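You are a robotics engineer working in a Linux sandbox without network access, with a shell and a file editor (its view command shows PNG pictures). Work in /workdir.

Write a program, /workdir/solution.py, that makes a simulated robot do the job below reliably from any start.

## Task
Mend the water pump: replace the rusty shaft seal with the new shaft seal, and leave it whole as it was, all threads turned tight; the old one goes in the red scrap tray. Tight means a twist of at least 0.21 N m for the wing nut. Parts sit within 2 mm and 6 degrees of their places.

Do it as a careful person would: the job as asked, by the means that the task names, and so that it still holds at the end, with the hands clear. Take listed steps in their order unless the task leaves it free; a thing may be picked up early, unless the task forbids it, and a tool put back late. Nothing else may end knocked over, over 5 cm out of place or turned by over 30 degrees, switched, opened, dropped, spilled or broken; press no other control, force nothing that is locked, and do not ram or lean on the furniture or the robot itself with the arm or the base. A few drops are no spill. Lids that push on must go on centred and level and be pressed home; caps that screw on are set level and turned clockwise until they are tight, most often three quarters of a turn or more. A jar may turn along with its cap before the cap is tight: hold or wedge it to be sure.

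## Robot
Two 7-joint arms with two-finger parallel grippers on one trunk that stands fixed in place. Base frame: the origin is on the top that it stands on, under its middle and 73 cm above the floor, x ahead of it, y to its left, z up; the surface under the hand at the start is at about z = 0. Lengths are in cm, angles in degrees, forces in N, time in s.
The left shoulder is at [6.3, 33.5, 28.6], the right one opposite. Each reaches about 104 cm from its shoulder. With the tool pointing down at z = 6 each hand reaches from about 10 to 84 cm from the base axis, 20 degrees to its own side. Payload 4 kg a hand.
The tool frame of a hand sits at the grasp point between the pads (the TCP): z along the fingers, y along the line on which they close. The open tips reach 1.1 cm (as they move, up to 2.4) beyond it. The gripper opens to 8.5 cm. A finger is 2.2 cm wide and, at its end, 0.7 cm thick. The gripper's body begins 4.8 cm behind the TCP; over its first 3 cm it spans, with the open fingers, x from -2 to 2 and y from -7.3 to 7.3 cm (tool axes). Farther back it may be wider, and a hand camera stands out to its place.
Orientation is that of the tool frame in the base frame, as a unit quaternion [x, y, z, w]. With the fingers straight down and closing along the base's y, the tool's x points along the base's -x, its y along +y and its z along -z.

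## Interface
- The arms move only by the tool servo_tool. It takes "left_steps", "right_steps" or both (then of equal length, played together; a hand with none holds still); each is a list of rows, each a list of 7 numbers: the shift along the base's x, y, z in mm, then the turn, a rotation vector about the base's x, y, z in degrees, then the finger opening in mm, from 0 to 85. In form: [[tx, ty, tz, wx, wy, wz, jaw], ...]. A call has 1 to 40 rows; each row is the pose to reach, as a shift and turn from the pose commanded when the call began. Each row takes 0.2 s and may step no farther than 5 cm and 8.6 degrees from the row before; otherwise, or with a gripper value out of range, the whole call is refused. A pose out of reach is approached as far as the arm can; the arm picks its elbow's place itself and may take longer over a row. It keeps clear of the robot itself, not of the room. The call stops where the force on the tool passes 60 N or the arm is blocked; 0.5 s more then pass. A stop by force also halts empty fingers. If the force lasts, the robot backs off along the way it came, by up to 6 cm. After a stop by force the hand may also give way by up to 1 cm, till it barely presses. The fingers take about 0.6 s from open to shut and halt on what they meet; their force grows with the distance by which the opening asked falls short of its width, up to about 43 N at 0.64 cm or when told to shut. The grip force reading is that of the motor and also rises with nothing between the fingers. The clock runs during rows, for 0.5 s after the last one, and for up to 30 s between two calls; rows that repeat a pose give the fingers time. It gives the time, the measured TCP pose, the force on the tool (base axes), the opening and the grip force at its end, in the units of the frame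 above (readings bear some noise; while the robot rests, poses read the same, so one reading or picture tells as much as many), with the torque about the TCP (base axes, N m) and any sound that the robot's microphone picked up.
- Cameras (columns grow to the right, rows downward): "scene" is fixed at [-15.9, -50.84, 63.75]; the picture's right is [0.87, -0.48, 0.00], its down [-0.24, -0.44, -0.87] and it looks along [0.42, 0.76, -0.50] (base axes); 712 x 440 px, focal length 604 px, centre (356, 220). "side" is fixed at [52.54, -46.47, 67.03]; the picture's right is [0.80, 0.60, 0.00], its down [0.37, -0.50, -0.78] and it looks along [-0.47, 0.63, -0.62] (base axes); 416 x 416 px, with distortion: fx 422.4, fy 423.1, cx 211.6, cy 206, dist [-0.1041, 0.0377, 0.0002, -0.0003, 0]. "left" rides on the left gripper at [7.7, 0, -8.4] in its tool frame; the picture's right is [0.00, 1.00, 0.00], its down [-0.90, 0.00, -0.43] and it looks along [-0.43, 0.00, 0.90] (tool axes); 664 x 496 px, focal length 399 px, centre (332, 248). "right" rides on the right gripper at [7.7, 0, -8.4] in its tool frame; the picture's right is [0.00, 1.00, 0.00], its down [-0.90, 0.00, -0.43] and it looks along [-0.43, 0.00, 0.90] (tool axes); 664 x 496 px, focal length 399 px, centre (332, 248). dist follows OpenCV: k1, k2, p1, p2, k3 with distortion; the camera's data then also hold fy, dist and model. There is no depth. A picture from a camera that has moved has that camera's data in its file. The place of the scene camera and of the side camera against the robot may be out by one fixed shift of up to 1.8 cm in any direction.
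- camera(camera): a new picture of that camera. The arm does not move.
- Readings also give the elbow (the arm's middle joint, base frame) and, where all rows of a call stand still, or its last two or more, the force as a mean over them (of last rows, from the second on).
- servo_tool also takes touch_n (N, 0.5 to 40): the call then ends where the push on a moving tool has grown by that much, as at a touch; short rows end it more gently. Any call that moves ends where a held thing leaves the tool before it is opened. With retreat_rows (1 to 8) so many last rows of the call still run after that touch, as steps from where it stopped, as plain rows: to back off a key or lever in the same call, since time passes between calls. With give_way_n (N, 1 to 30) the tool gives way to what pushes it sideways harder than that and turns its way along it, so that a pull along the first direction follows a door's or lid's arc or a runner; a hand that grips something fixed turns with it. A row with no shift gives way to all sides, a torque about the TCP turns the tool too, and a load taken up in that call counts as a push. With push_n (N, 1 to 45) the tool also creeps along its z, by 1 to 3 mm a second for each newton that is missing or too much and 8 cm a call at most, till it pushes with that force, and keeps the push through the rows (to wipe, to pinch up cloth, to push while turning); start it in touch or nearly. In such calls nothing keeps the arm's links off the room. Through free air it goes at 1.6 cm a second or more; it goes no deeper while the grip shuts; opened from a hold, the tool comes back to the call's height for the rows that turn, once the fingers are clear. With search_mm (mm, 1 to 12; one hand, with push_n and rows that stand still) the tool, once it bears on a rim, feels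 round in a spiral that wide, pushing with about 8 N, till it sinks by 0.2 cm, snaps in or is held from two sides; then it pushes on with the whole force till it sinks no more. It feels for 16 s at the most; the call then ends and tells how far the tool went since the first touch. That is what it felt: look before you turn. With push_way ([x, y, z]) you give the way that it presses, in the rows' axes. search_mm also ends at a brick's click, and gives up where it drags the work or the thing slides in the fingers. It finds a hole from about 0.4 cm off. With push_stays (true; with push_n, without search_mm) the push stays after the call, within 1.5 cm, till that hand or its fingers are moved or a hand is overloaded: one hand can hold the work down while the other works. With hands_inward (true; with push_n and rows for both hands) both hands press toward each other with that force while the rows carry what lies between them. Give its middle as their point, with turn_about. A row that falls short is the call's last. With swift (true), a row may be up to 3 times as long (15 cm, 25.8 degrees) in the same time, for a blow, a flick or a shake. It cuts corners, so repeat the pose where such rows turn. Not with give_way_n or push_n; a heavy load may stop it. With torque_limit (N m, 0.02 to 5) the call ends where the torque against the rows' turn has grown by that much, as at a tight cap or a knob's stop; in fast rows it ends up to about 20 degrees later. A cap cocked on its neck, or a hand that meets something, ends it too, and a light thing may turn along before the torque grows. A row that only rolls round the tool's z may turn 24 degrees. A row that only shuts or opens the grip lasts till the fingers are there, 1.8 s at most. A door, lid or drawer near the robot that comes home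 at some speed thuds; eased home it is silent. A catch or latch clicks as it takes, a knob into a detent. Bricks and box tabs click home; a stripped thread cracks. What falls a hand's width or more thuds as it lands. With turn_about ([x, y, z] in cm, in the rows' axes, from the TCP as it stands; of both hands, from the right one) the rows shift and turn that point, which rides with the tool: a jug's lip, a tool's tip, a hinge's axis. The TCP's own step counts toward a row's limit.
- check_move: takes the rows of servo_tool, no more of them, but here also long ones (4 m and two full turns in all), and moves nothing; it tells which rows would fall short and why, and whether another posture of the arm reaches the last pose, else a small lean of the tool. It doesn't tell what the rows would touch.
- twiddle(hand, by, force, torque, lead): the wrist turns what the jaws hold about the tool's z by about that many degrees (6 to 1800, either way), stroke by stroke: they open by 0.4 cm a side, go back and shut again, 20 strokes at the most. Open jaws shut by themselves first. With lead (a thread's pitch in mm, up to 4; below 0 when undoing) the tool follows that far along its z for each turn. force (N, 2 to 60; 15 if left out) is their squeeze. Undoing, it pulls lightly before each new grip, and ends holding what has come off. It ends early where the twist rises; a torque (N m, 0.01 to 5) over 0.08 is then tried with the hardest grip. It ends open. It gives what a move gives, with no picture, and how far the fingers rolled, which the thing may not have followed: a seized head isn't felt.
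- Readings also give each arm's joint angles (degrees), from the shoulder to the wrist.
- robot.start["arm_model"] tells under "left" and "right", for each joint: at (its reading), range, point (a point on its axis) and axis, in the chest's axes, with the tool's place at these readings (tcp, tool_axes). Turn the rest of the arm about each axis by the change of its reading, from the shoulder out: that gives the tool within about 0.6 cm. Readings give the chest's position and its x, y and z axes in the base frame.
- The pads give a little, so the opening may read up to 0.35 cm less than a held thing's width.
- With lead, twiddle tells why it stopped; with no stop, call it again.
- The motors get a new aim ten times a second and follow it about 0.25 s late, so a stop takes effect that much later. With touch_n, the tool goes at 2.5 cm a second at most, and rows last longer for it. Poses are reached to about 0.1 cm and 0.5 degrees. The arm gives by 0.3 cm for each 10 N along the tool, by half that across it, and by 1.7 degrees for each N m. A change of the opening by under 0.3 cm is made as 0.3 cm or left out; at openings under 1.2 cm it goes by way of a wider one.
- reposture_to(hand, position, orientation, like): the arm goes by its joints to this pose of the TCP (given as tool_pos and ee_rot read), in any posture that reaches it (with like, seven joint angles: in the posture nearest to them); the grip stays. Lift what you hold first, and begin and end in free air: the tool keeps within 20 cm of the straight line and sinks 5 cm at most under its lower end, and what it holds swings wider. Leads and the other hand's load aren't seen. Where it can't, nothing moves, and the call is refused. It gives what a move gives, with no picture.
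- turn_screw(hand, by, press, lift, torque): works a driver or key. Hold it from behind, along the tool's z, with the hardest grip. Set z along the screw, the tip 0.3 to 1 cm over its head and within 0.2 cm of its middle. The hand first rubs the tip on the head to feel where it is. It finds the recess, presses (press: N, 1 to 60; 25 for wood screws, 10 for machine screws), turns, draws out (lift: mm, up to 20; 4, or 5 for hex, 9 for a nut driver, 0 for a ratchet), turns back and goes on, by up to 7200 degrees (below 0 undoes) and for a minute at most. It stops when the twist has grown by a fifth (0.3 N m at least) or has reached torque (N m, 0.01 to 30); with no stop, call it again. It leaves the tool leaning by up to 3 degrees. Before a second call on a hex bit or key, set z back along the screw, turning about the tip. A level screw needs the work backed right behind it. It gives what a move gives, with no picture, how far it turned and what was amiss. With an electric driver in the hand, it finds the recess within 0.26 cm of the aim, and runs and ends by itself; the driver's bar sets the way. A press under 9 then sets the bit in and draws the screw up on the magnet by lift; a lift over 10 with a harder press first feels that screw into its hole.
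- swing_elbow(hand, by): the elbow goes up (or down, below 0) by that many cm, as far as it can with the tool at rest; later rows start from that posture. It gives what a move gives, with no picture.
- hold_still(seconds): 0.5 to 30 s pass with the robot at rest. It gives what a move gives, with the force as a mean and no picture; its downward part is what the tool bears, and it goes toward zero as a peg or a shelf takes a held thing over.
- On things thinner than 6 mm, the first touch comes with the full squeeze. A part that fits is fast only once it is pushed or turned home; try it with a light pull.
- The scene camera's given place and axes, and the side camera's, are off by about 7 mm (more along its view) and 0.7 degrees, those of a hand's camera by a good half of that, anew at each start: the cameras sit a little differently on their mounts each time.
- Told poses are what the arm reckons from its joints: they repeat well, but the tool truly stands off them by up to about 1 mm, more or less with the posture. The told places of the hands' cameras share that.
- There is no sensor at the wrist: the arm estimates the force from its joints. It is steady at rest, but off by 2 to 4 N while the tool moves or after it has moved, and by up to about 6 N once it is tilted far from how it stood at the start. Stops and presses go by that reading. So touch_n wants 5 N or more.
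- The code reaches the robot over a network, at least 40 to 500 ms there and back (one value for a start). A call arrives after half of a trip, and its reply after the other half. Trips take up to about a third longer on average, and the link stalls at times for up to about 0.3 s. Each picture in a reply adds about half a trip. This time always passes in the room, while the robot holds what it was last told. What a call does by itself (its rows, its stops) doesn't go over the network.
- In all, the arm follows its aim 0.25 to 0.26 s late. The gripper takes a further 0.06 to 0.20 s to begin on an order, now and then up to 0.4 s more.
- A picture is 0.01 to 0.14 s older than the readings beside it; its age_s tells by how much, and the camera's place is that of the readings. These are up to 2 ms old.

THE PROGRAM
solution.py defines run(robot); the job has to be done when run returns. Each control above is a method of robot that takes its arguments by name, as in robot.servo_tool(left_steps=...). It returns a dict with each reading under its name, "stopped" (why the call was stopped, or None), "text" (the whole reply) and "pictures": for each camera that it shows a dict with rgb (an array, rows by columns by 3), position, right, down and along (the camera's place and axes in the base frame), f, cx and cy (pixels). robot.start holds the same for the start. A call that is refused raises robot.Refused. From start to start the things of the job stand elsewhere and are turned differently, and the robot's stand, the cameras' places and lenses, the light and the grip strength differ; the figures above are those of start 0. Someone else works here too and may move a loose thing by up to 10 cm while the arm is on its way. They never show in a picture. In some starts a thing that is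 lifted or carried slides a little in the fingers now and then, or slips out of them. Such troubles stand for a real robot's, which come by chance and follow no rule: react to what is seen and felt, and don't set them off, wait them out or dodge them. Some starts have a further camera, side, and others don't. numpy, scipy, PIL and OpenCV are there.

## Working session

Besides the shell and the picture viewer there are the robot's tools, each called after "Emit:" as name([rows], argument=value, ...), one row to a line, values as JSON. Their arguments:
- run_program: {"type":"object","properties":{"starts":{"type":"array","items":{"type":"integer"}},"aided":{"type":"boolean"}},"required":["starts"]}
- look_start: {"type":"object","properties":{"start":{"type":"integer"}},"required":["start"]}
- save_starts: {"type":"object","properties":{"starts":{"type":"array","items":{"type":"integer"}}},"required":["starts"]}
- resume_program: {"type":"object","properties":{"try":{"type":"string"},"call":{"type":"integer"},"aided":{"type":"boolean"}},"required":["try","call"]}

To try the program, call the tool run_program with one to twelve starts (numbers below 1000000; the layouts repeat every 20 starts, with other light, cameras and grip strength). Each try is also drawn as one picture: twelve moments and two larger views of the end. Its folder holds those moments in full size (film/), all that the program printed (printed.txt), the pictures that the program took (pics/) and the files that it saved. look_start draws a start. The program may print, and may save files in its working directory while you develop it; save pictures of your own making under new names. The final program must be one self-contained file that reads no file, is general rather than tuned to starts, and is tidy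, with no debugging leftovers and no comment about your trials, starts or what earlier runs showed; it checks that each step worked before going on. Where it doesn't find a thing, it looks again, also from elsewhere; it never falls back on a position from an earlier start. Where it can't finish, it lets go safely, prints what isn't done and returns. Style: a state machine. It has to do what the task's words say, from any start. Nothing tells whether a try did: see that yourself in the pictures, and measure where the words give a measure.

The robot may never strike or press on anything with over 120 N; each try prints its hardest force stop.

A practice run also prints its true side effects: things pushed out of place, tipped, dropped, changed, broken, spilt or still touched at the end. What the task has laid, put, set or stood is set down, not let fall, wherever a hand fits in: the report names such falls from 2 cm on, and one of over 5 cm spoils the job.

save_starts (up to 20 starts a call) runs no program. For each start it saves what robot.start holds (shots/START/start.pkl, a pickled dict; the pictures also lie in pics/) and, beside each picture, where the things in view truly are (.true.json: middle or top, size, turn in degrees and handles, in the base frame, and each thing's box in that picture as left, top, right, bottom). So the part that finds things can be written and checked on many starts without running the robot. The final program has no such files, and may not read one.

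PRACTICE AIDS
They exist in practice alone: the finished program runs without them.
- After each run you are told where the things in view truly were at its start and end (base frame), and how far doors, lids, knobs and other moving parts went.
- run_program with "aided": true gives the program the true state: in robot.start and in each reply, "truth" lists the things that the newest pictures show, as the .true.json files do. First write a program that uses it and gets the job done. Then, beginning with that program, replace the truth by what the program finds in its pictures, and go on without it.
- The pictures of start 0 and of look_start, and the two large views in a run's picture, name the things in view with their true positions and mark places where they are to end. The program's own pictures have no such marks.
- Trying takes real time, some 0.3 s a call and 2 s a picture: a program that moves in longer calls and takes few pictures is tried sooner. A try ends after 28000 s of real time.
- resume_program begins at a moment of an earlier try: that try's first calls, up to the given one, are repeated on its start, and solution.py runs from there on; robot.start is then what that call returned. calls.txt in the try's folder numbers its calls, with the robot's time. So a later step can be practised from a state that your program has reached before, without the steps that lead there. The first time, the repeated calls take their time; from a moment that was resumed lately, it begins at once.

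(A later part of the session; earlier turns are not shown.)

```bash
cd /workdir && cat src/g_job.py
```

```text
# ------------------------------------------------------------ the state machine

TO_PUMP, TO_TRAY, TO_BENCH, TO_OPEN = "pump", "tray", "bench", "open"
OVERVIEWS = [((27, 16.5, 47), 0), ((30, 22, 50), 25), ((20, 14, 50), -20)]
PUMP_TOUR = [(-4, -12, 1), (-12, 0, 1), (-4, 12, 1), (11, 0, 1), (0, 0, 14)]
BENCH_TOUR = [(5, -20), (-8, -14), (30, -25), (25, -42), (48, -38), (40, 0),
              (30, 25), (48, 35), (25, 42), (5, 20), (-8, 14)]
AWKWARDNESS = (0, 4, 17, 32, 55, 80, 110, 300)
PITCH, THREAD_TURNS = 0.1, 6
THREAD_TOP = NUT_SEAT + PITCH * THREAD_TURNS
PINCH_HEIGHT = 2.62

# The fingers turn a wing nut like a spanner: SPANNER_GAP apart, with the wings between them.
# The wings then pry them open with about 30 N for each N m of twist.
SPANNER_GAP, SPANNER_PLAY, SPANNER_HEIGHT = 1.2, 19.0, 3.55
SEATED_SQUEEZE, TIGHT_SQUEEZE = 3.0, 14.5
TIGHT_TWIST = 0.21


class Job:
    """Each state is a method that returns the next one."""

    def __init__(self, robot):
        self.robot = robot
        self.arms = [Arm(robot, "left"), Arm(robot, "right")]
        self.scene = Scene()
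        self.planner = Planner(self.arms, self.scene)
        self.arm = self.main_arm = self.arms[0]
        self.thing = self.target = self.grasp = self.goal = None
        self.sure_hold = False
        self.overviews, self.shunned, self.tries = [], [], Counter()
        self.tour, self.views, self.examined = [], [], []

    def run(self):
        state = self.survey
        last_steps = {self.give_up: self.let_go, self.let_go: self.withdraw,
                      self.withdraw: self.report, self.report: None}
        while state:
            try:
                state = state()
            except (Setback, self.robot.Refused) as trouble:
                print(f"{state.__name__}: {trouble}")
                state = last_steps.get(state, self.recover)
            except Exception as trouble:
                print(f"Giving up: {trouble}.")
                state = last_steps.get(state, self.give_up)

    def count(self, what, limit):
        """Keeps a step from being tried without end."""
        self.tries[what] += 1
        if self.tries[what] > limit:
            raise Stuck(f"could not {what}")
        return self.tries[what]

    def look(self):
        view = self.arm.look()
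        if self.arm.lens.calibrated:
            self.scene.review(view)
        return view

    def use(self, arm):
        """Makes this the working arm."""
        if arm is not self.arm:
            self.planner.travel(self.arm, self.planner.rest_pose(self.arm))
            self.arm = arm
        if not arm.lens.calibrated:
            self.calibrate()

    def calibrate(self):
        """Finds the working camera's true place, and the pump's, from views all round the pump."""
        arm, scene = self.arm, self.scene
        views = [view for view in self.overviews if view.lens is arm.lens]
        for k, offset in enumerate(((-3, 3), (3, -3), (-3, -3), (3, 3))):
            point = scene.pump((*offset, 24.5))
            wanted = heading(point - arm.shoulder) - arm.sign * (50 + 85 * k)
            tools = [tool_pose(point + UP * h, wanted + d) for d in (0, 20, -20, 40, -40) for h in (0, 6)]
            free = [t for t in tools if arm.reaches(t) and self.planner.gaps(arm, [t], arm.width).min() > 2.5]
            if free:
                self.planner.travel(arm, free[0])
                views.append(arm.look())
        arm.lens.offset = np.mean([view.offset for view in views], 0)
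        scene.shift_pump(fit(views, scene.assembly(), scene.pump, (1, 1, 0, 0, 0, 5), span=1.5, lens=arm.lens))
        if sum(view.edge_score(scene.assembly()) > 0.45 for view in views) < 3:
            raise Setback("the pictures of the pump do not agree")
        arm.lens.calibrated = True
        for view in views:
            scene.review(view)
        self.overviews = []

    # ---- finding things

    def survey(self):
        """Looks over the bench with both hands and finds the pump."""
        (x, y, z), yaw = OVERVIEWS[self.count("find the pump", len(OVERVIEWS)) - 1]
        scene = self.scene
        for arm in self.arms:
            arm.swing(tool_pose((x, -arm.sign * y, z), arm.sign * yaw, 15))
        views = [arm.look() for arm in self.arms]
        self.overviews += views
        scene.leaflet = find_leaflet(self.overviews)
        found = best(f for view in views for f in detect(view, KINDS["pump"], scene.fixtures()))
        if not found or found[0][0] < SURE:
            return self.survey
        pump = found[0][1]
        scene.place_pump(upright(*pump.t[:2], 0, pump.yaw))
        for view in self.overviews:
            scene.note_bench(view)
        self.arm = self.main_arm = self.planner.handiest_arm()
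        self.calibrate()
        return self.choose

    def look_at(self, points, views):
        """Adds a picture of the points to the views, from a place that none of them was taken from."""
        for arm in (self.main_arm, self.planner.other(self.main_arm)):
            for tool in self.planner.lookouts(arm, points, self.thing):
                if all(apart(tool(CAMERA_MOUNT.t), view.pose.t) > 12 for view in views):
                    self.use(arm)
                    if arm.jaw < WIDE_OPEN and self.planner.gaps(arm, [arm.pose], WIDE_OPEN).min() > 0.5:
                        arm.set_jaw(WIDE_OPEN)
                    self.planner.travel(arm, tool)
                    views.append(self.look())
                    return

    def examine(self, point, views):
        """Looks at a sighting from three sides, and fits the thing to these pictures."""
        thing, others = self.thing, self.scene.bodies(self.thing)
        guess = Pose(point - thing.kind.middle).raised(PLATE_TOP)
        close = [v for v in views if v.scale_at(point) > 10 and v.covers(thing.kind, guess, others, 0.5)]
        for _ in range(3 - len(close)):
            self.look_at(guess(thing.kind.cloud), close)
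        if len(close) > 1 and thing.state != LOOSE:
            self.scene.relocate(thing, close[-4:])

    def search(self):
        """Lists where to look for a lost thing: round where it was, then all over the bench."""
        thing, scene = self.thing, self.scene
        self.count(f"find the {thing.name}", 12)
        self.tour = [(*thing.middle[:2], scene.top_at(thing.middle) + 1)] * 3 if thing.pose else []
        self.tour += [scene.pump(point) for point in PUMP_TOUR] + [(x, y, 1) for x, y in BENCH_TOUR]
        self.views, self.examined = [], []
        return self.scan

    def scan(self):
        """Looks at the next place of the tour, and more closely at whatever may be the thing."""
        thing, scene, views = self.thing, self.scene, self.views
        self.look_at(np.array([self.tour.pop(0)]), views)
        if len(views) > 2 and thing.state != LOOSE:
            scene.find_on_pin(thing, views[-4:])
            for point in sightings(views[-6:], thing.kind, scene.bodies(thing)):
                if thing.state != LOOSE and all(apart(point, other) > 3 for other in self.examined):
                    self.examined.append(point)
                    self.examine(point, views)
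        if thing.state == LOOSE:
            self.tour = []
        elif not self.tour:
            self.count(f"find the {thing.name} anywhere", 1)
        return self.choose

    # ---- deciding

    def choose(self):
        """Takes the next step from the state that the pump is in."""
        scene = self.scene
        if self.tour:
            return self.scan
        strays = scene.those(FALLEN) + [t for t in scene.things if t.astray and t is not scene.old_seal]
        if strays:
            self.thing, self.target = strays[0], TO_BENCH
        elif scene.old_seal.state == MOUNTED:
            stack = (*scene.nuts, scene.cover, scene.impeller, scene.old_seal)
            self.thing = next(thing for thing in stack if thing.state == MOUNTED)
            self.target = TO_TRAY if self.thing is scene.old_seal else TO_BENCH
        elif not scene.scrapped():
            self.thing, self.target = scene.old_seal, TO_TRAY
        elif scene.unfinished():
            self.thing, self.target = scene.unfinished()[0], TO_PUMP
        else:
            return self.withdraw
        if self.target == TO_TRAY and scene.tray.state == MISSING:
            self.thing = scene.tray
        if self.thing.state in (MISSING, FALLEN):
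            return self.search
        if self.thing.state == MOUNTED and self.target == TO_PUMP:
            return self.tighten if self.thing.threaded else self.start_thread
        return self.undo if self.thing.threaded else self.plan

    def goals(self, grasp):
        """Groups of poses in which the thing may be let go from that grasp, the better groups first."""
        scene, thing = self.scene, self.thing
        if self.target == TO_PUMP:
            seat = scene.pump @ thing.seat
            if thing not in scene.nuts:
                return [[seat]] if thing.kind.period else placings([seat.t], [Pose()])
            sweep = self.planner.sweep(self.main_arm, thing)
            return [[upright(*seat.t[:2], THREAD_TOP, sweep[1] - back + half) for half in (0, 180)]
                    for back in (10, 50) if sweep]
        if self.target == TO_TRAY:
            spots = [scene.tray.pose((x, 0, TRAY_FLOOR)) for x in (0, 2.5, -2.5)]
        else:
            spots = scene.free_spots(thing, self.main_arm)
        return placings(spots, stances(thing.kind, grasp, 180 if self.target == TO_OPEN else thing.kind.sway))

    def is_shunned(self, arm, tool):
        return any(arm is other and apart(tool.t, t.t) < 2 and np.linalg.norm(spin_of(tool.R @ t.R.T)) < 20
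                   for other, t in self.shunned)

    def plan(self):
        """Picks an arm and a grasp. What can't go all the way goes by the bench, or first into the open."""
        thing, main, other = self.thing, self.main_arm, self.planner.other(self.main_arm)
        self.count(f"bring the {thing.name} to the {self.target}", 16)
        routes = [(TO_PUMP, main, 17)] if self.target == TO_PUMP else []
        routes += [(TO_TRAY, main, 300)] if self.target == TO_TRAY else []
        routes += [(target, arm, 300) for arm in (main, other)
                   for target in (TO_BENCH, TO_OPEN)[:1 + thing.astray]]
        routes.sort(key=lambda route: sum(arm is route[1] for arm, _ in self.shunned) // 3)
        every = list(grasps(thing.kind, thing.pose))
        for self.target, arm, limit in routes:
            for low, high in zip(AWKWARDNESS, AWKWARDNESS[1:]):
                options = [g for g in every if low <= g.awkwardness < min(high, limit)
                           and not self.is_shunned(arm, thing.pose @ g)]
                self.grasp = self.planner.transfer(arm, thing, options, self.goals)
                if self.grasp:
                    self.use(arm)
                    return self.approach
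        return self.make_room

    def make_room(self):
        """Where no grasp is left: moves a neighbour away, or allows those that failed once more."""
        thing, scene, tried = self.thing, self.scene, self.shunned
        self.shunned = []
        for nearness, self.thing in best((t.kind.radius - apart(t.middle, thing.middle), t)
                                         for t in scene.those(LOOSE) if t not in (thing, scene.tray)):
            if nearness > -7:
                self.target = TO_BENCH
                return self.plan
        if not tried:
            raise Stuck(f"no hand can get at the {thing.name}")
        return self.choose

    # ---- moving a thing

    def approach(self):
        """Goes to the thing and makes sure that it is still there."""
        arm, thing, planner = self.arm, self.thing, self.planner
        tool = thing.pose @ self.grasp
        self.shunned.append((arm, tool))
        arm.set_jaw(self.grasp.opening)
        lookout = tool.raised(HOVER)
        if thing.state == LOOSE and not planner.in_view(lookout, thing.cloud, thing):
            lookout = next(planner.lookouts(arm, thing.cloud, thing), lookout)
        planner.travel(arm, lookout)
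        view = self.look()
        if thing.state == MOUNTED:
            self.scene.inspect(view, thing)
        self.shunned.pop()
        now = thing.pose @ self.grasp
        moved = apart(now.t, tool.t) > 1 or np.linalg.norm(spin_of(now.R @ tool.R.T)) > 20
        free = np.isfinite(planner.crowding(arm, thing.pose, self.grasp, margin=-0.05))
        return self.take if thing.state in (MOUNTED, LOOSE) and free and not moved else self.choose

    def take(self):
        """Closes on the thing and lifts it clear."""
        arm, thing = self.arm, self.thing
        tool, state = thing.pose @ self.grasp, thing.state
        self.shunned.append((arm, tool))
        if np.linalg.norm(arm.pose.t - tool.raised(HOVER).t) > 2:
            self.planner.travel(arm, tool.raised(HOVER))
        arm.glide(tool.raised(HOVER - 1.5))
        if arm.feel(tool.t[2], 10) < 0.2:
            arm.set_jaw(0)
        self.sure_hold = abs(arm.width - self.grasp.width) < 0.35 and not thing.astray
        if arm.jaw or arm.width < 0.2 or state == MOUNTED and not self.sure_hold:
            thing.state = MOUNTED if state == MOUNTED else FALLEN
            raise Setback(f"the fingers did not get the {thing.name}")
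        thing.state, arm.load_width, self.shunned = HELD, arm.width, []
        foot = thing.kind.lowest(thing.pose)
        if foot > 5 and arm.feel(tool.t[2] + max(thing.pin_top - foot, 0) + 0.5, 15) > 0.3:
            arm.glide(tool)
            thing.state, thing.threaded = state, state == MOUNTED and thing in self.scene.nuts
            raise Setback(f"the {thing.name} does not come off")
        arm.glide(arm.pose.raised(2.2), step=1)
        return self.carry if self.sure_hold else self.find_hold

    def find_hold(self):
        """Looks how a thing that may have tumbled as the fingers shut now sits between them."""
        arm, kind = self.arm, self.thing.kind
        view = arm.look()
        middle = (view.tool @ self.grasp.inverse())(kind.middle)
        found = [(score, Grasp(pose.inverse() @ view.tool, arm.width))
                 for score, pose in locate([view], kind, middle, self.scene.bodies(self.thing))]
        found = [(score - misfit(kind, grasp) / 4, grasp) for score, grasp in found]
        _, self.grasp = best([*found, (SURE - 0.1, Grasp(self.grasp, arm.width))])[0]
        return self.carry

    def check_hold(self, view):
        """Measures how the thing sits in the fingers; tells whether that worked."""
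        thing, tool = self.thing, view.tool
        others, expected = self.scene.bodies(thing), tool @ self.grasp.inverse()
        guesses = [expected.turned(yaw) for yaw in ((0, -7, 7) if thing.kind.period else (0,))]
        (score, thing.pose), (slid, pose) = (
            best(settle([view], thing.kind, guess, freedom, others, span, tool.R) for guess in guesses)[0]
            for freedom, span in ((GRIPPED, 0.3), (SLID, 1.2)))
        if slid > score + 0.06:
            score, thing.pose = slid, pose
        if score > SURE - 0.15:
            self.grasp = Grasp(thing.pose.inverse() @ tool, self.grasp.width)
        return score > SURE - 0.15

    def carry(self):
        """Brings the thing over the best goal that there is a way to."""
        arm, thing, grasp = self.arm, self.thing, self.grasp
        self.count(f"carry the {thing.name}", 30)
        thing.pose, load = arm.pose @ grasp.inverse(), (thing.kind.shape, grasp.inverse())
        for self.goal in islice(self.planner.landings(arm, thing, grasp, self.goals(grasp)), 12):
            rise = thing.pin_top - self.goal.t[2] + 2.2 if self.target == TO_PUMP else HOVER
            tool = (self.goal @ grasp).raised(rise)
            if self.planner.way(arm, tool, load):
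                self.planner.travel(arm, tool, load)
                return self.line_up if self.target == TO_PUMP else self.check_spot
        self.target = TO_OPEN if self.target == TO_BENCH else TO_BENCH
        return self.carry

    def line_up(self):
        """Measures the held thing and the pump in one picture."""
        scene, view = self.scene, self.arm.look()
        if not self.check_hold(view):
            self.target = TO_BENCH
            return self.carry
        scene.refit_pump(view)
        self.goal = Pose((scene.pump @ self.thing.seat).t, self.goal.R).at_height(self.goal.t[2])
        return self.mount

    def check_spot(self):
        """Makes sure that the held thing can be set down where the hand is."""
        arm, thing, scene = self.arm, self.thing, self.scene
        view, tray, planned = arm.look(), scene.tray.pose, self.goal
        self.sure_hold &= self.check_hold(view)
        scene.review(view)
        if self.target == TO_TRAY and (scene.tray.state != LOOSE or apart(tray.t, scene.tray.pose.t) > 0.7):
            self.target = TO_TRAY if scene.tray.state == LOOSE else TO_BENCH
            return self.carry
        held = arm.pose.raised(-HOVER) @ self.grasp.inverse()
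        self.goal = held.raised(max(thing.kind.lowest(planned) - thing.kind.lowest(held), 0))
        room = distance_to(scene.bodies(thing), self.goal.raised(0.6)(thing.kind.shape.corners), 1).min()
        free = room > 0.5 and np.isfinite(self.planner.crowding(arm, self.goal, self.grasp, thing))
        return self.set_down if free and held.lean < planned.lean + 12 else self.carry

    def release(self, pose, state):
        self.thing.pose, self.thing.state = pose, state
        self.arm.set_jaw(self.grasp.opening)
        self.arm.lift(HOVER)

    def set_down(self):
        """Lowers the thing till it touches, and lets go. If it touches too early, it first looks again."""
        arm, thing, goal = self.arm, self.thing, self.goal
        early = all(arm.feel((goal @ self.grasp).t[2] - 0.8, force) > 1.5 for force in (6, 9))
        if early and self.sure_hold:
            self.sure_hold = False
            arm.lift(3)
            return self.carry
        stands = self.sure_hold and goal.lean < 15
        self.release(upright(*goal.t[:2], self.scene.floor(thing, goal.t), goal.yaw), LOOSE if stands else FALLEN)
        self.look()
        return self.choose

    def mount(self):
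        """Slips the thing over its shaft or studs and presses it home."""
        arm, thing, scene = self.arm, self.thing, self.scene
        tool = self.goal @ self.grasp
        above = tool.raised(thing.pin_top - self.goal.t[2] + 0.8)
        arm.glide(above, step=0.8)
        if all(arm.feel(tool.t[2] - 0.5, force) > 0.9 for force in (7, 9)):
            arm.find_hole()
        if arm.pose.t[2] > tool.t[2] + 0.4:
            arm.glide(arm.pose.at_height(above.t[2] + 1.4), step=0.8)
            return self.carry
        if thing is scene.new_seal:
            arm.feel(tool.t[2] - 1.5, 24)
        self.release(self.goal, MOUNTED)
        gap = scene.inspect(arm.look(), thing) - self.goal.t[2]
        turned = thing is scene.impeller and abs(wrap(thing.pose.yaw - self.goal.yaw, thing.kind.period)) > 4
        if abs(gap) > 0.2 or turned:
            thing.state = LOOSE
            raise Setback(f"the {thing.name} is not on its seat")
        return self.choose

    # ---- the wing nuts

    def over_nut(self, way, across):
        """Goes over the nut, ready to turn it that way. Gives the hand's yaw and where it has to stop."""
        arm, nut = self.main_arm, self.thing
        self.use(arm)
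        sweep = self.planner.sweep(arm, nut)
        if not sweep:
            raise Stuck(f"there is no room to turn the {nut.name}")
        first, last = sweep[::way]

        def aligned():
            return first + way * (way * (nut.pose.yaw + across - first) % 180)

        arm.set_jaw(NUT_OPENING)
        self.planner.travel(arm, tool_pose(nut.pose.t + UP * (HOVER + 2.5), aligned()))
        self.scene.inspect(arm.look(), nut)
        arm.roll(aligned() - (first + wrap(arm.pose.yaw - first - way * 90) + way * 90))
        arm.glide(tool_pose(nut.pose.t + UP * (HOVER + 0.5), aligned()))
        return aligned(), first, last

    def fit_spanner(self, way):
        yaw, first, last = self.over_nut(way, 90 + way * 10)
        if self.arm.feel(self.thing.pose.t[2] + SPANNER_HEIGHT, 10) > 0.2:
            raise Setback(f"the fingers met something over the {self.thing.name}")
        return last - yaw, way * min(abs(last - first), 170 + SPANNER_PLAY)

    def drive(self, angle, **options):
        """Turns the spanner by the angle, following the thread. Tells how much of it is left."""
        arm, nut = self.arm, self.thing
        start = arm.pose
        arm.roll(angle, PITCH * angle / 380, None if arm.jaw == SPANNER_GAP else SPANNER_GAP, **options)
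        left = angle / 2 - wrap(arm.pose.yaw - start.yaw - angle / 2)
        nut.pose = upright(*nut.pose.t[:2], arm.pose.t[2] - SPANNER_HEIGHT,
                           arm.pose.yaw - 90 - np.sign(angle) * SPANNER_PLAY)
        return left

    def leave_nut(self):
        """Lets go of the nut and tells the height of its foot."""
        self.arm.set_jaw(NUT_OPENING)
        self.arm.glide(self.arm.pose.raised(HOVER - 1), step=2)
        return self.scene.inspect(self.arm.look(), self.thing)

    def undo(self):
        """Turns a nut off its thread; it stays loose on the stud."""
        arm, nut = self.arm, self.thing
        self.count(f"undo the {nut.name}", 5)
        angle, stroke = self.fit_spanner(1)
        nut.tight = False
        needed = 360 * max(THREAD_TOP - nut.pose.t[2], 0) / PITCH + 180
        for _ in range(60):
            left = self.drive(angle)
            needed -= angle - left
            angle = left
            if left < 10:
                if needed < 0:
                    break
                top = THREAD_TOP + SPANNER_HEIGHT
                arm.roll(left - stroke, min(top - arm.pose.t[2], 0), NUT_OPENING)
                needed, angle = needed + stroke - 180, stroke
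        nut.threaded = self.leave_nut() < THREAD_TOP - 0.15
        return self.choose

    def start_thread(self):
        """Presses a nut lightly on its thread and turns it in."""
        arm, nut = self.arm, self.thing
        self.count(f"start the {nut.name} on its thread", 5)
        yaw, _, last = self.over_nut(-1, 0)
        if arm.feel(nut.pose.t[2] + PINCH_HEIGHT, 10) > 0.2:
            raise Setback(f"the fingers met something over the {nut.name}")
        arm.set_jaw(0)
        arm.glide(arm.pose.raised(-0.08))
        arm.roll(last - yaw, -0.07)
        nut.pose = upright(*nut.pose.t, arm.pose.yaw)
        nut.threaded = True
        self.leave_nut()
        return self.run_down

    def run_down(self):
        """Spins a started nut down to about a turn over its seat."""
        arm, nut = self.arm, self.thing
        angle, stroke = self.fit_spanner(-1)
        for k in range(2 * THREAD_TURNS - 2):
            if k:
                arm.roll(-stroke, 0, NUT_OPENING)
            if self.drive(stroke if k else angle, torque_limit=0.5) < -5 or arm.squeeze > SEATED_SQUEEZE:
                break
        nut.threaded = self.leave_nut() < THREAD_TOP - 0.02 * k
        return self.choose

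    def tighten(self):
        """Turns a nut on in small steps till its twist pries the fingers hard enough."""
        arm, nut = self.arm, self.thing
        self.count(f"tighten the {nut.name}", 6)
        angle, stroke = self.fit_spanner(-1)
        arm.set_jaw(SPANNER_GAP)
        for _ in range(90):
            if arm.squeeze >= TIGHT_SQUEEZE:
                break
            if angle > -3:
                arm.roll(angle - stroke, 0, NUT_OPENING)
                arm.set_jaw(SPANNER_GAP)
                angle = stroke
            step = max(angle, -4 if arm.squeeze > SEATED_SQUEEZE else -18)
            angle -= step - self.drive(step)
        firm, loaded = arm.squeeze >= TIGHT_SQUEEZE, arm.twist()
        arm.set_jaw(NUT_OPENING)
        twist, height = loaded - arm.twist(), self.leave_nut()
        print(f"The {nut.name} took a twist of {twist:.2f} N m.")
        nut.threaded = height < THREAD_TOP - 0.1
        nut.tight = firm and twist > TIGHT_TWIST and height < NUT_SEAT + 0.2
        return self.choose

    # ---- setbacks and the end

    def recover(self):
        """Backs off after a setback and takes stock of the hand."""
        self.count("get past the setbacks", 30)
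        arm, thing = self.arm, self.thing
        if not self.main_arm.lens.calibrated:
            return self.survey
        if thing and thing.state == HELD:
            arm.set_jaw(0)
            thing.pose = arm.pose @ self.grasp.inverse()
            if arm.width > 0.2:
                arm.load_width = arm.width
                arm.lift(3)
                return self.carry
            thing.state = FALLEN
        if arm.jaw <= SPANNER_GAP:
            arm.set_jaw(NUT_OPENING if arm.jaw else arm.width + SLACK)
        arm.lift(HOVER if arm.pose.t[2] < 22 else 0)
        self.look()
        return self.choose

    def give_up(self):
        """Brings what the hand still holds over the bare bench."""
        arm, thing = self.arm, self.thing
        if thing and thing.state == HELD:
            spots = self.scene.free_spots(thing, arm)
            tools = [tool_pose((*spot, 18), arm.pose.yaw + yaw) for spot in spots for yaw in (0, 90, 180, 270)]
            for tool in islice(filter(arm.reaches, tools), 1):
                self.planner.travel(arm, tool, (thing.kind.shape, self.grasp.inverse()))
        return self.let_go

    def let_go(self):
        """Lowers what the hand still holds till it touches, and opens the fingers."""
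        arm = self.arm
        if self.thing and self.thing.state == HELD:
            arm.follow(line(arm.pose, arm.pose.at_height(2), 0.5), checked=False, touch_n=7)
        arm.set_jaw(min(arm.width + 2.5, WIDE_OPEN))
        return self.withdraw

    def withdraw(self):
        self.arm.feel(max(self.arm.pose.t[2], 30), 15)
        return self.report

    def report(self):
        scene = self.scene
        left = [f"the {thing.name} is not " + ("tight" if thing.state == MOUNTED else "on the pump")
                for thing in scene.unfinished()]
        left += ["the rusty seal is not in the scrap tray"] * (not scene.scrapped())
        print("Not done: " + "; ".join(left) + "." if left else "The pump is mended.")


def run(robot):
    Job(robot).run()
```

```bash
cd /workdir && cat src/e_scene.py src/f_plan.py
```

```text
# ------------------------------------------------------------- the work place

# A missing thing most likely stands on its foot somewhere; a fallen one may lie any way.
MOUNTED, LOOSE, HELD, MISSING, FALLEN = "mounted", "loose", "held", "missing", "fallen"
SURE = 0.5

MAST = Shape(Solid(5.4, 0, 8, tint="black"), Solid(box(-10, 6, -3.5, 3.5), 7, 12, tint="black"),
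             Solid(2.4, 0, 70, Pose((0, 0, 11), turn("y", -12.5)), tint="black"))
COLUMN = Shape(Solid(4.7, 0, 33))
REST_LEAN = 25.0
RESTING_ARM = Shape(Solid(5, -7, 7, Pose(UP * SHOULDER_HEIGHT, turn("x", 90))),
                    Solid(5.3, 4, 47, Pose(UP * SHOULDER_HEIGHT, turn("y", REST_LEAN))))
BACKGROUND = Shape(Solid(box(60, 70, -150, 150), 0, 150),
                   *[Solid(box(-30, 70, y - 40, y + 40), 0, 28) for y in (-96, 96)])


class Thing:
    """One of the job's things: where it was last seen, and where on the pump it belongs."""

    def __init__(self, name, kind, state, seat=(0, 0, 0), pin_top=0.0):
        self.name, self.kind, self.state = name, KINDS[kind], state
        self.seat, self.pin_top = Pose(seat), pin_top
        self.pose = None
        self.threaded = self.tight = kind == "nut"

    @property
    def body(self):
        return self.kind.shape, self.pose

    @property
    def middle(self):
        return self.pose(self.kind.middle)

    @property
    def cloud(self):
        return self.pose(self.kind.cloud)

    @property
    def astray(self):
        """Whether it lies loose on the pump, or not on its foot."""
        return self.state == LOOSE and (self.pose.lean > 4 or self.pose.t[2] > 2)


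class Scene:
    """Where everything is, as far as the pictures have shown."""

    def __init__(self):
        self.pump = self.leaflet = None
        self.bench = np.zeros(MAP.shape[:2], bool)
        self.nuts = [Thing(f"{which} wing nut", "nut", MOUNTED, (0, y, NUT_SEAT), STUD_TOP)
                     for which, y in zip(("first", "second"), STUDS)]
        self.cover = Thing("cover", "cover", MOUNTED, UP * COVER_SEAT, STUD_TOP)
        self.impeller = Thing("impeller", "impeller", MOUNTED, UP * IMPELLER_SEAT, SHAFT_TOP)
        self.old_seal = Thing("rusty seal", "old seal", MOUNTED, UP * SEAL_SEAT, SHAFT_TOP)
        self.new_seal = Thing("new seal", "new seal", MISSING, UP * SEAL_SEAT, SHAFT_TOP)
        self.tray = Thing("scrap tray", "tray", MISSING)
        self.things = [self.tray, self.cover, self.impeller, *self.nuts, self.old_seal, self.new_seal]

    def those(self, *states):
        return [thing for thing in self.things if thing.state in states]

    def fixtures(self):
        robot = [(MAST, Pose()), (COLUMN, upright(6, 33)), (COLUMN, upright(6, -33))]
        return robot + [(LEAFLET, self.leaflet)] * bool(self.leaflet)

    def bodies(self, but=None, states=(MOUNTED, LOOSE, HELD)):
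        enclosed = self.impeller if self.cover.state == MOUNTED else None
        things = [thing for thing in self.those(*states) if thing not in (but, enclosed)]
        return [(PUMP, self.pump), *self.fixtures(), *[thing.body for thing in things]]

    def place_pump(self, pose):
        self.pump = pose
        for thing in self.those(MOUNTED):
            thing.pose = pose @ thing.seat

    def shift_pump(self, move):
        self.pump = move @ self.pump
        for thing in self.those(MOUNTED):
            thing.pose = move @ thing.pose

    def assembly(self):
        return [(PUMP, self.pump)] + [thing.body for thing in self.those(MOUNTED)]

    def unfinished(self):
        """The parts that are not yet in place, in the order in which they go on."""
        return [thing for thing in (self.new_seal, self.impeller, self.cover, *self.nuts)
                if thing.state != MOUNTED or thing in self.nuts and not thing.tight]

    def over_tray(self, point):
        return self.tray.state == LOOSE and bool((abs(self.tray.pose.local(point)[:2]) < (6, 4.5)).all())

    def scrapped(self):
        seal = self.old_seal
        return seal.state == LOOSE and self.over_tray(seal.middle)

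    def floor(self, thing, spot):
        """Height of what the thing would rest on at that spot."""
        point = (*spot[:2], 0)
        if thing is self.tray:
            return 0.0
        if abs(self.pump.local(point)).max() < 7:
            return PLATE_TOP
        return TRAY_FLOOR if self.over_tray(point) else 0.0

    def top_at(self, point):
        """Height of the topmost thing at that place."""
        plumb = np.linspace((*point[:2], 0), (*point[:2], 30), 61)
        return plumb[distance_to(self.bodies(), plumb, 1) < 0.5, 2].max(initial=0.0)

    def note_bench(self, view):
        self.bench |= view.from_above(view.tinted("bench") > view.silhouette(self.bodies()), 0) > 0.5

    def refit_pump(self, view, but=None):
        """Takes up the small offset of the arm in its present posture."""
        riders = [t for t in self.those(MOUNTED) if t is not but and t not in self.nuts]
        others = [t.body for t in self.those(MOUNTED, HELD) if t not in riders]
        self.shift_pump(fit([view], [(PUMP, self.pump)] + [t.body for t in riders],
                            self.pump, (0.1, 0.1, 0, 0, 0, 0), others))

    def inspect(self, view, thing):
        """Measures the turn and the height of a part on its pin; returns the height of its foot."""
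        self.refit_pump(view, thing)
        kind, others, seat = thing.kind, self.bodies(thing), self.pump @ thing.seat
        freedom = (0.02, 0.02, 0.3, 0, 0, 10 * (kind.period > 0))
        expected = upright(*seat.t[:2], thing.pose.t[2], thing.pose.yaw)
        guesses = [seat.at_height(z).turned(yaw) for z in np.arange(seat.t[2], thing.pin_top, 0.3)
                   for yaw in range(0, kind.period % 360 or 1, 12)]
        score, pose = best(settle([view], kind, guess, freedom, others)
                           for guess in (expected, *likeliest([view], kind, guesses, others, 0)))[0]
        if score < SURE - 0.15:
            thing.state, thing.threaded, thing.tight = FALLEN, False, False
            raise Setback(f"the {thing.name} is not in its place")
        thing.pose = upright(*seat.t[:2], pose.t[2], pose.yaw)
        return pose.t[2]

    def review(self, view):
        """Brings the loose things up to date with a picture."""
        shown = []
        for thing in self.those(LOOSE):
            others = self.bodies(thing)
            if view.covers(thing.kind, thing.pose, others):
                score, pose = settle([view], thing.kind, thing.pose, ON_LEVEL, others, 0.5)
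                if score > SURE - 0.1:
                    thing.pose = pose
                    shown.append(thing)
                elif np.linalg.norm(view.pose.t - thing.middle) < 50:
                    thing.state = FALLEN if thing.astray else MISSING
        for thing in self.those(MISSING) + [t for t in self.those(LOOSE) if t not in shown and not t.astray]:
            others = self.bodies(thing)
            for score, pose in best(detect(view, thing.kind, others, lambda spot: self.floor(thing, spot))):
                moved = thing.state == LOOSE and score > SURE + 0.15 and 1 < apart(pose.t, thing.pose.t) < 15
                if (moved or thing.state == MISSING and score > SURE) and view.covers(thing.kind, pose, others):
                    thing.pose, thing.state = pose, LOOSE
        self.note_bench(view)

    def oddness(self, thing, pose):
        """What to take off the score of a pose in which the thing would hover, sink in or be upside down."""
        points = pose(thing.kind.shape.points)
        gap = min(points[:, 2].min(), distance_to(self.bodies(thing), points, 5).min())
        return np.clip((abs(gap) - 0.35) / 4, 0, 0.2) + 0.04 * (pose.lean > 150)

    def adopt(self, thing, views, found, least):
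        """Takes the best of the scored poses as that of the lost thing, if its score is high enough."""
        kind, others = thing.kind, self.bodies(thing)
        for score, pose in best((score - self.oddness(thing, pose), pose) for score, pose in found):
            floor = self.floor(thing, pose.t)
            if pose.lean < 25 and abs(pose.t[2] - floor) < 1:
                rival, level = settle(views, kind, upright(*pose.t[:2], floor, pose.yaw), ON_LEVEL, others, 0.3)
                score, pose = best([(rival - self.oddness(thing, level), level), (score - 0.03, pose)])[0]
            edges = np.mean([view.edge_score([(kind.shape, pose)], others) for view in views])
            if score > least and edges > least - 0.1:
                thing.pose, thing.state = pose, LOOSE

    def find_on_pin(self, thing, views):
        """Finds the thing if it has fallen over its shaft or stud."""
        kind, others, seat = thing.kind, self.bodies(thing), self.pump @ thing.seat
        views = [view for view in views if view.covers(kind, seat.at_height(thing.pin_top), others)]
        if len(views) > 1:
            guesses = [seat.raised(h).turned(kind.period * k / 12) for h in (0, 1.5, 3) for k in range(12)]
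            found = refine(views, kind, likeliest(views, kind, guesses, others, 1), others, 1)
            self.adopt(thing, views, found, SURE + 0.08)

    def relocate(self, thing, views):
        """Finds the thing, however it lies, in close pictures of one place."""
        kind, others = thing.kind, self.bodies(thing)
        for point in sightings(views, kind, others):
            close = [view for view in views if view.covers(kind, Pose(point - kind.middle), others, 0.4)]
            if len(close) > 1 and thing.state != LOOSE:
                self.adopt(thing, close, locate(close, kind, point, others), SURE - 0.03)

    def free_spots(self, thing, arm):
        """Spots of bare bench for the thing, the roomiest and handiest first."""
        bare = cv2.morphologyEx(self.bench.astype(np.uint8), cv2.MORPH_CLOSE, disc(3))
        edge = cv2.distanceTransform(np.pad(bare, 1), cv2.DIST_L2, 5)[1:-1, 1:-1] * CELL
        spots, edge = MAP[::4, ::4].reshape(-1, 2), edge[::4, ::4].ravel() - thing.kind.radius
        room = distance_to(self.bodies(thing), np.c_[spots, np.full(len(spots), 0.3)], 20) - thing.kind.radius
        reach = np.linalg.norm(spots - arm.shoulder[:2], axis=1)
        column = np.hypot(spots[:, 0] - 6, abs(spots[:, 1]) - 33)
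        merit = (np.minimum(room, 6) - 0.1 * np.linalg.norm(spots - self.pump(2 * thing.seat.t)[:2], axis=1)
                 - 0.3 * np.maximum([abs(reach - 47) - 14, 20 - column, 8 - spots[:, 0]], 0).sum(0))
        merit[(edge < 0.5) | (room < 1.5)] = -np.inf
        chosen = []
        while len(chosen) < 10 and np.isfinite(merit.max()):
            chosen.append(spots[merit.argmax()])
            merit[np.linalg.norm(spots - chosen[-1], axis=1) < 7] = -np.inf
        return chosen


# ------------------------------------------------------------------ planning

HOVER = 5.0
NUT_OPENING = 4.5
RISES = (3, 7, 12, 17, 23, 30)


class Grasp(Pose):
    """The tool's pose in the frame of a thing that is that wide between the pads."""

    def __init__(self, pose, width, awkwardness=0.0):
        super().__init__(pose.t, pose.R)
        self.width, self.opening, self.awkwardness = width, width + SLACK, awkwardness


def grasps(kind, pose):
    """All ways to take a thing as it lies, with the pads closing along a level line."""
    flat = abs(pose.lean - 90) > 75
    across = pose.R[:, 1] if flat else np.cross(UP, pose.R[:, 2])
    yaws = heading(across) - 90 + np.arange(0, 360, kind.step if flat else 15)
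    for (rank, (point, size, drop)), yaw, tilt in product(enumerate(kind.handles), yaws, range(-50, 66, 5)):
        tool = pose.inverse() @ tool_pose(pose(point), yaw, tilt)
        closing, lean = tool.R[:, 1] * np.sign(size), np.radians(abs(tilt))
        if np.linalg.norm(closing) < 0.89:
            continue
        width = np.linalg.norm(unit(closing) * size)
        from_side = min(1.1, drop / 2 / (np.sin(lean) + 1e-6))
        from_tip = (drop - from_side * np.sin(lean)) / np.cos(lean)
        tool = tool @ Pose((np.sign(tilt) * (1.1 - from_side), 0, from_tip - tip_reach(width)))
        awkwardness = max(abs(tilt), 180 - tool.lean) + 25 * (rank > 0) + 40 * abs(size - width).min()
        for aside, higher in product((0, 0.5, -0.5) if abs(tilt) < 10 else (0,), (0, 0.25, 0.6, 0.95)):
            shift = aside * tool.R[:, 0] + higher * drop * pose.R[2]
            yield Grasp(tool.shifted(shift), width, awkwardness + 20 * abs(aside) + 19 * higher)


def lack(pose, grasp):
    """How far the hand has to rise for its fingers to clear level ground; infinite if more of it is too low."""
    balls = hand_balls(grasp.opening)
    heights = (pose @ grasp)(balls[:, :3])[:, 2] - balls[:, 3]
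    return max(0.12 - heights.min(), 0.0) if heights[FINGER_BALLS:].min() > 0.3 else np.inf


def stances(kind, grasp, sway):
    """Poses over level ground, leant by up to sway, in which the held thing can be let go."""
    axis = unit(np.cross(UP, grasp.R[:, 2]))
    leans = np.unique(np.minimum(np.arange(0, sway + 1, 9), int(180 - grasp.lean)))
    poses = [kind.grounded(spin(lean * axis)) for lean in leans]
    return [pose.raised(lack(pose, grasp)) for pose in poses if lack(pose, grasp) < 0.6]


def misfit(kind, grasp):
    """How far the pads would stand off the thing, or sink into it, in that grasp."""
    x, y, z = grasp.local(kind.shape.points).T
    between = y[(abs(x) < 1.1) & (z < tip_reach(grasp.width))]
    return abs(abs(between).max(initial=0) - grasp.width / 2)


def placings(spots, poses):
    """For each pose over level ground and each spot, the group of its turns about the vertical."""
    return [[upright(*spot, yaw=yaw) @ pose for yaw in range(0, 360, 20)] for pose in poses for spot in spots]


class Planner:
    """Finds poses and ways that keep an arm clear of everything. One arm works at a time."""

    def __init__(self, arms, scene):
        self.arms, self.scene = arms, scene

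    def other(self, arm):
        return self.arms[self.arms[0] is arm]

    def rest_heading(self, arm):
        return -arm.sign * np.clip(abs(heading(arm.shoulder - self.scene.pump.t)), 85, 135)

    def rest_pose(self, arm):
        """High up beside the robot, with the arm leaning away from the pump."""
        return arm.links((self.rest_heading(arm), REST_LEAN, 85 - REST_LEAN, 0, 95, 0))[0]

    def gaps(self, arm, tools, width, but=None, load=None):
        """For each tool pose, the gaps round the hand, the forearm and a body in the hand."""
        balls = hand_balls(width)
        if load:
            corners = load[1](load[0].corners[::4])
            balls = np.vstack([balls, np.c_[corners, np.zeros(len(corners))]])
        points = np.array([np.vstack([tool(balls[:, :3]), np.linspace(*arm.links(arm.posture(tool))[1:], 5)])
                           for tool in tools])
        own_shoulder = np.linalg.norm(points - arm.shoulder, axis=-1) - 9.5
        idle = self.other(arm)
        resting = upright(*idle.shoulder[:2], 0, self.rest_heading(idle))
        bodies = self.scene.bodies(but, (MOUNTED, LOOSE)) + [(RESTING_ARM, resting), (BACKGROUND, Pose())]
        nearest = np.min([distance_to(bodies, points, 9), own_shoulder, points[..., 2]], 0)
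        return nearest - np.r_[balls[:, 3], [5.5] * 5]

    def crowding(self, arm, pose, grasp, but=None, rise=HOVER, margin=0.2):
        """How tight it is for the hand to come down on a thing at that pose; infinite if it can't."""
        tools = [(pose @ grasp).raised(h) for h in np.linspace(0, rise, 4)]
        if not (arm.reaches(tools[0]) and arm.reaches(tools[-1])):
            return np.inf
        gaps = self.gaps(arm, tools, grasp.opening, but).min(0)
        free = gaps.min() > min(margin, 0.08) and gaps[FINGER_BALLS:].min() > margin
        return np.exp(-gaps / 1.2).sum() if free else np.inf

    def way(self, arm, goal, load=None):
        """A free way, straight up, across and straight down to the goal: the poses across, or None."""
        def gap(tools):
            return self.gaps(arm, tools, arm.width, load=load).min()

        def rises(tool):
            least = min(gap([tool]) - 0.1, 0.1)
            shafts = {h: line(tool, tool.raised(h), 2) for h in RISES}
            return [0] + [h for h, shaft in shafts.items() if all(map(arm.reaches, shaft)) and gap(shaft) > least]

        start = arm.pose
        heights = sorted(product(rises(start), rises(goal)),
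                         key=lambda h: sum(h) + 3 * max(start.t[2] + h[0], goal.t[2] + h[1]))
        ends = [[arm.drawn_in(trunk, posture[5]) for trunk in (posture[0], arm.sign * 55)]
                for posture in (arm.posture(start), arm.posture(goal))]
        detours = list(product(*ends))
        choices = [(2.2, ()), (1.2, ()), *product((2.2, 1.2), detours), *product([0.2], [(), *detours])]
        for (margin, detour), (up, down) in product(choices, heights):
            stops = [start.raised(up), *detour, goal.raised(down)]
            if gap(stops) > margin:
                across = stops[:1] + [tool for pair in zip(stops, stops[1:]) for tool in arm.arc(*pair)]
                if gap(across[::2]) > margin and gap(lines(across, 0.6 + margin, 4 * margin + 2)) > 0.8 * margin:
                    return across
        return None

    def steer(self, arm, tools, load):
        """Takes the hand through the poses; where it is narrow, slowly and by feel."""
        path = lines((arm.pose, *tools), STRIDE)
        gaps = self.gaps(arm, [arm.pose, *path], arm.width, load=load).min(1)
        for narrow, steps in groupby(range(len(path)), lambda i: gaps[i:i + 2].min() < 1.4):
            stretch = [path[i] for i in steps]
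            for part in parts(lines((arm.pose, *stretch), 1.6, 4.2) if narrow else stretch):
                arm.glide(*part, **({"touch_n": 15} if narrow else {}))
                arm.raise_elbow()

    def retrace(self, arm, load):
        """Takes the hand out of a corner by the way that it last came."""
        back = arm.arc(arm.pose, arm.trail[-1][-1]) + arm.trail.pop()[::-1] if arm.trail else []
        cornered = not self.way(arm, arm.drawn_in(arm.sign * 55, 0), load)
        if not (cornered and back) or self.gaps(arm, back, arm.width, load=load).min() < 0:
            raise Setback("there is no free way")
        self.steer(arm, back, load)

    def travel(self, arm, goal, load=None):
        """Moves the hand to the goal, up and over what is in the way."""
        idle = self.other(arm)
        if np.linalg.norm(idle.pose.t - self.rest_pose(idle).t) > 5:
            idle.swing(self.rest_pose(idle))
        arm.raise_elbow()
        while not (across := self.way(arm, goal, load)):
            self.retrace(arm, load)
        self.steer(arm, across, load)
        arm.trail.append(across)
        if across[-1].t[2] > goal.t[2] + 0.1:
            self.steer(arm, [goal], load)

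    def in_view(self, tool, points, but):
        """Whether most of the points are in sight of the camera of a hand at that pose."""
        return in_sight(tool(CAMERA_MOUNT.t), points, self.scene.bodies(but)).mean() > 0.75

    def lookouts(self, arm, points, but):
        """Free tool poses from which the camera has the points in sight, the handiest first."""
        for distance in (28, 38):
            back = Pose(-CAMERA_MOUNT(UP * distance))
            tools = [tool_pose(points.mean(0), yaw, tilt) @ back for yaw in range(0, 360, 15) for tilt in (-15, 0, 15)]
            for tool in sorted(filter(arm.reaches, tools), key=lambda tool: arm.effort(arm.pose, tool)):
                if self.gaps(arm, [tool], WIDE_OPEN).min() > 2.4 and self.in_view(tool, points, but):
                    yield tool

    def landings(self, arm, thing, grasp, goals):
        """Those of the goals at which the thing can be let go from that grasp, the best first."""
        for margin, group in product((2.4, 0.4), goals):
            reached = [pose for pose in group if arm.reaches(pose @ grasp)]
            for pose in sorted(reached, key=lambda pose: arm.effort(thing.pose @ grasp, pose @ grasp)):
                if np.isfinite(self.crowding(arm, pose, grasp, thing, HOVER + 3, margin)):
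                    yield pose

    def transfer(self, arm, thing, options, goals):
        """The best of the grasps that takes the thing to one of the goals that it has for that grasp."""
        rated = []
        for grasp in options:
            cost, tool = self.crowding(arm, thing.pose, grasp), (thing.pose @ grasp).raised(HOVER)
            if np.isfinite(cost):
                blind = thing.state == LOOSE and not self.in_view(tool, thing.cloud, thing)
                rated.append((-cost - grasp.awkwardness / 5 - 10 * blind - arm.effort(arm.pose, tool) / 400, grasp))
        return next((g for _, g in best(rated, len(rated)) if any(self.landings(arm, thing, g, goals(g)))), None)

    def sweep(self, arm, nut):
        """The least and greatest yaw between which the hand can turn to and fro over a nut."""
        point = (self.scene.pump @ nut.seat).t + UP * 3.3
        yaws = heading(point - arm.shoulder) + np.arange(12.5, 350, 5)
        tools = [tool_pose(point, yaw) for yaw in yaws]
        free = (self.gaps(arm, tools, NUT_OPENING, nut).min(1) > 0.05) & [arm.reaches(t) for t in tools]
        for n in range(39, 31, -1):
            firsts = [i for i in range(len(yaws) - n) if free[i:i + n + 1].all()]
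            if firsts:
                i = firsts[len(firsts) // 2]
                return yaws[i], yaws[i + n]
        return None

    def handiest_arm(self):
        """Of the arms that can turn both nuts, the one that has the pump at the easiest reach."""
        able = [arm for arm in self.arms if all(self.sweep(arm, nut) for nut in self.scene.nuts)]
        return min(able or self.arms, key=lambda arm: abs(apart(arm.shoulder, self.scene.pump.t) - 48))
```

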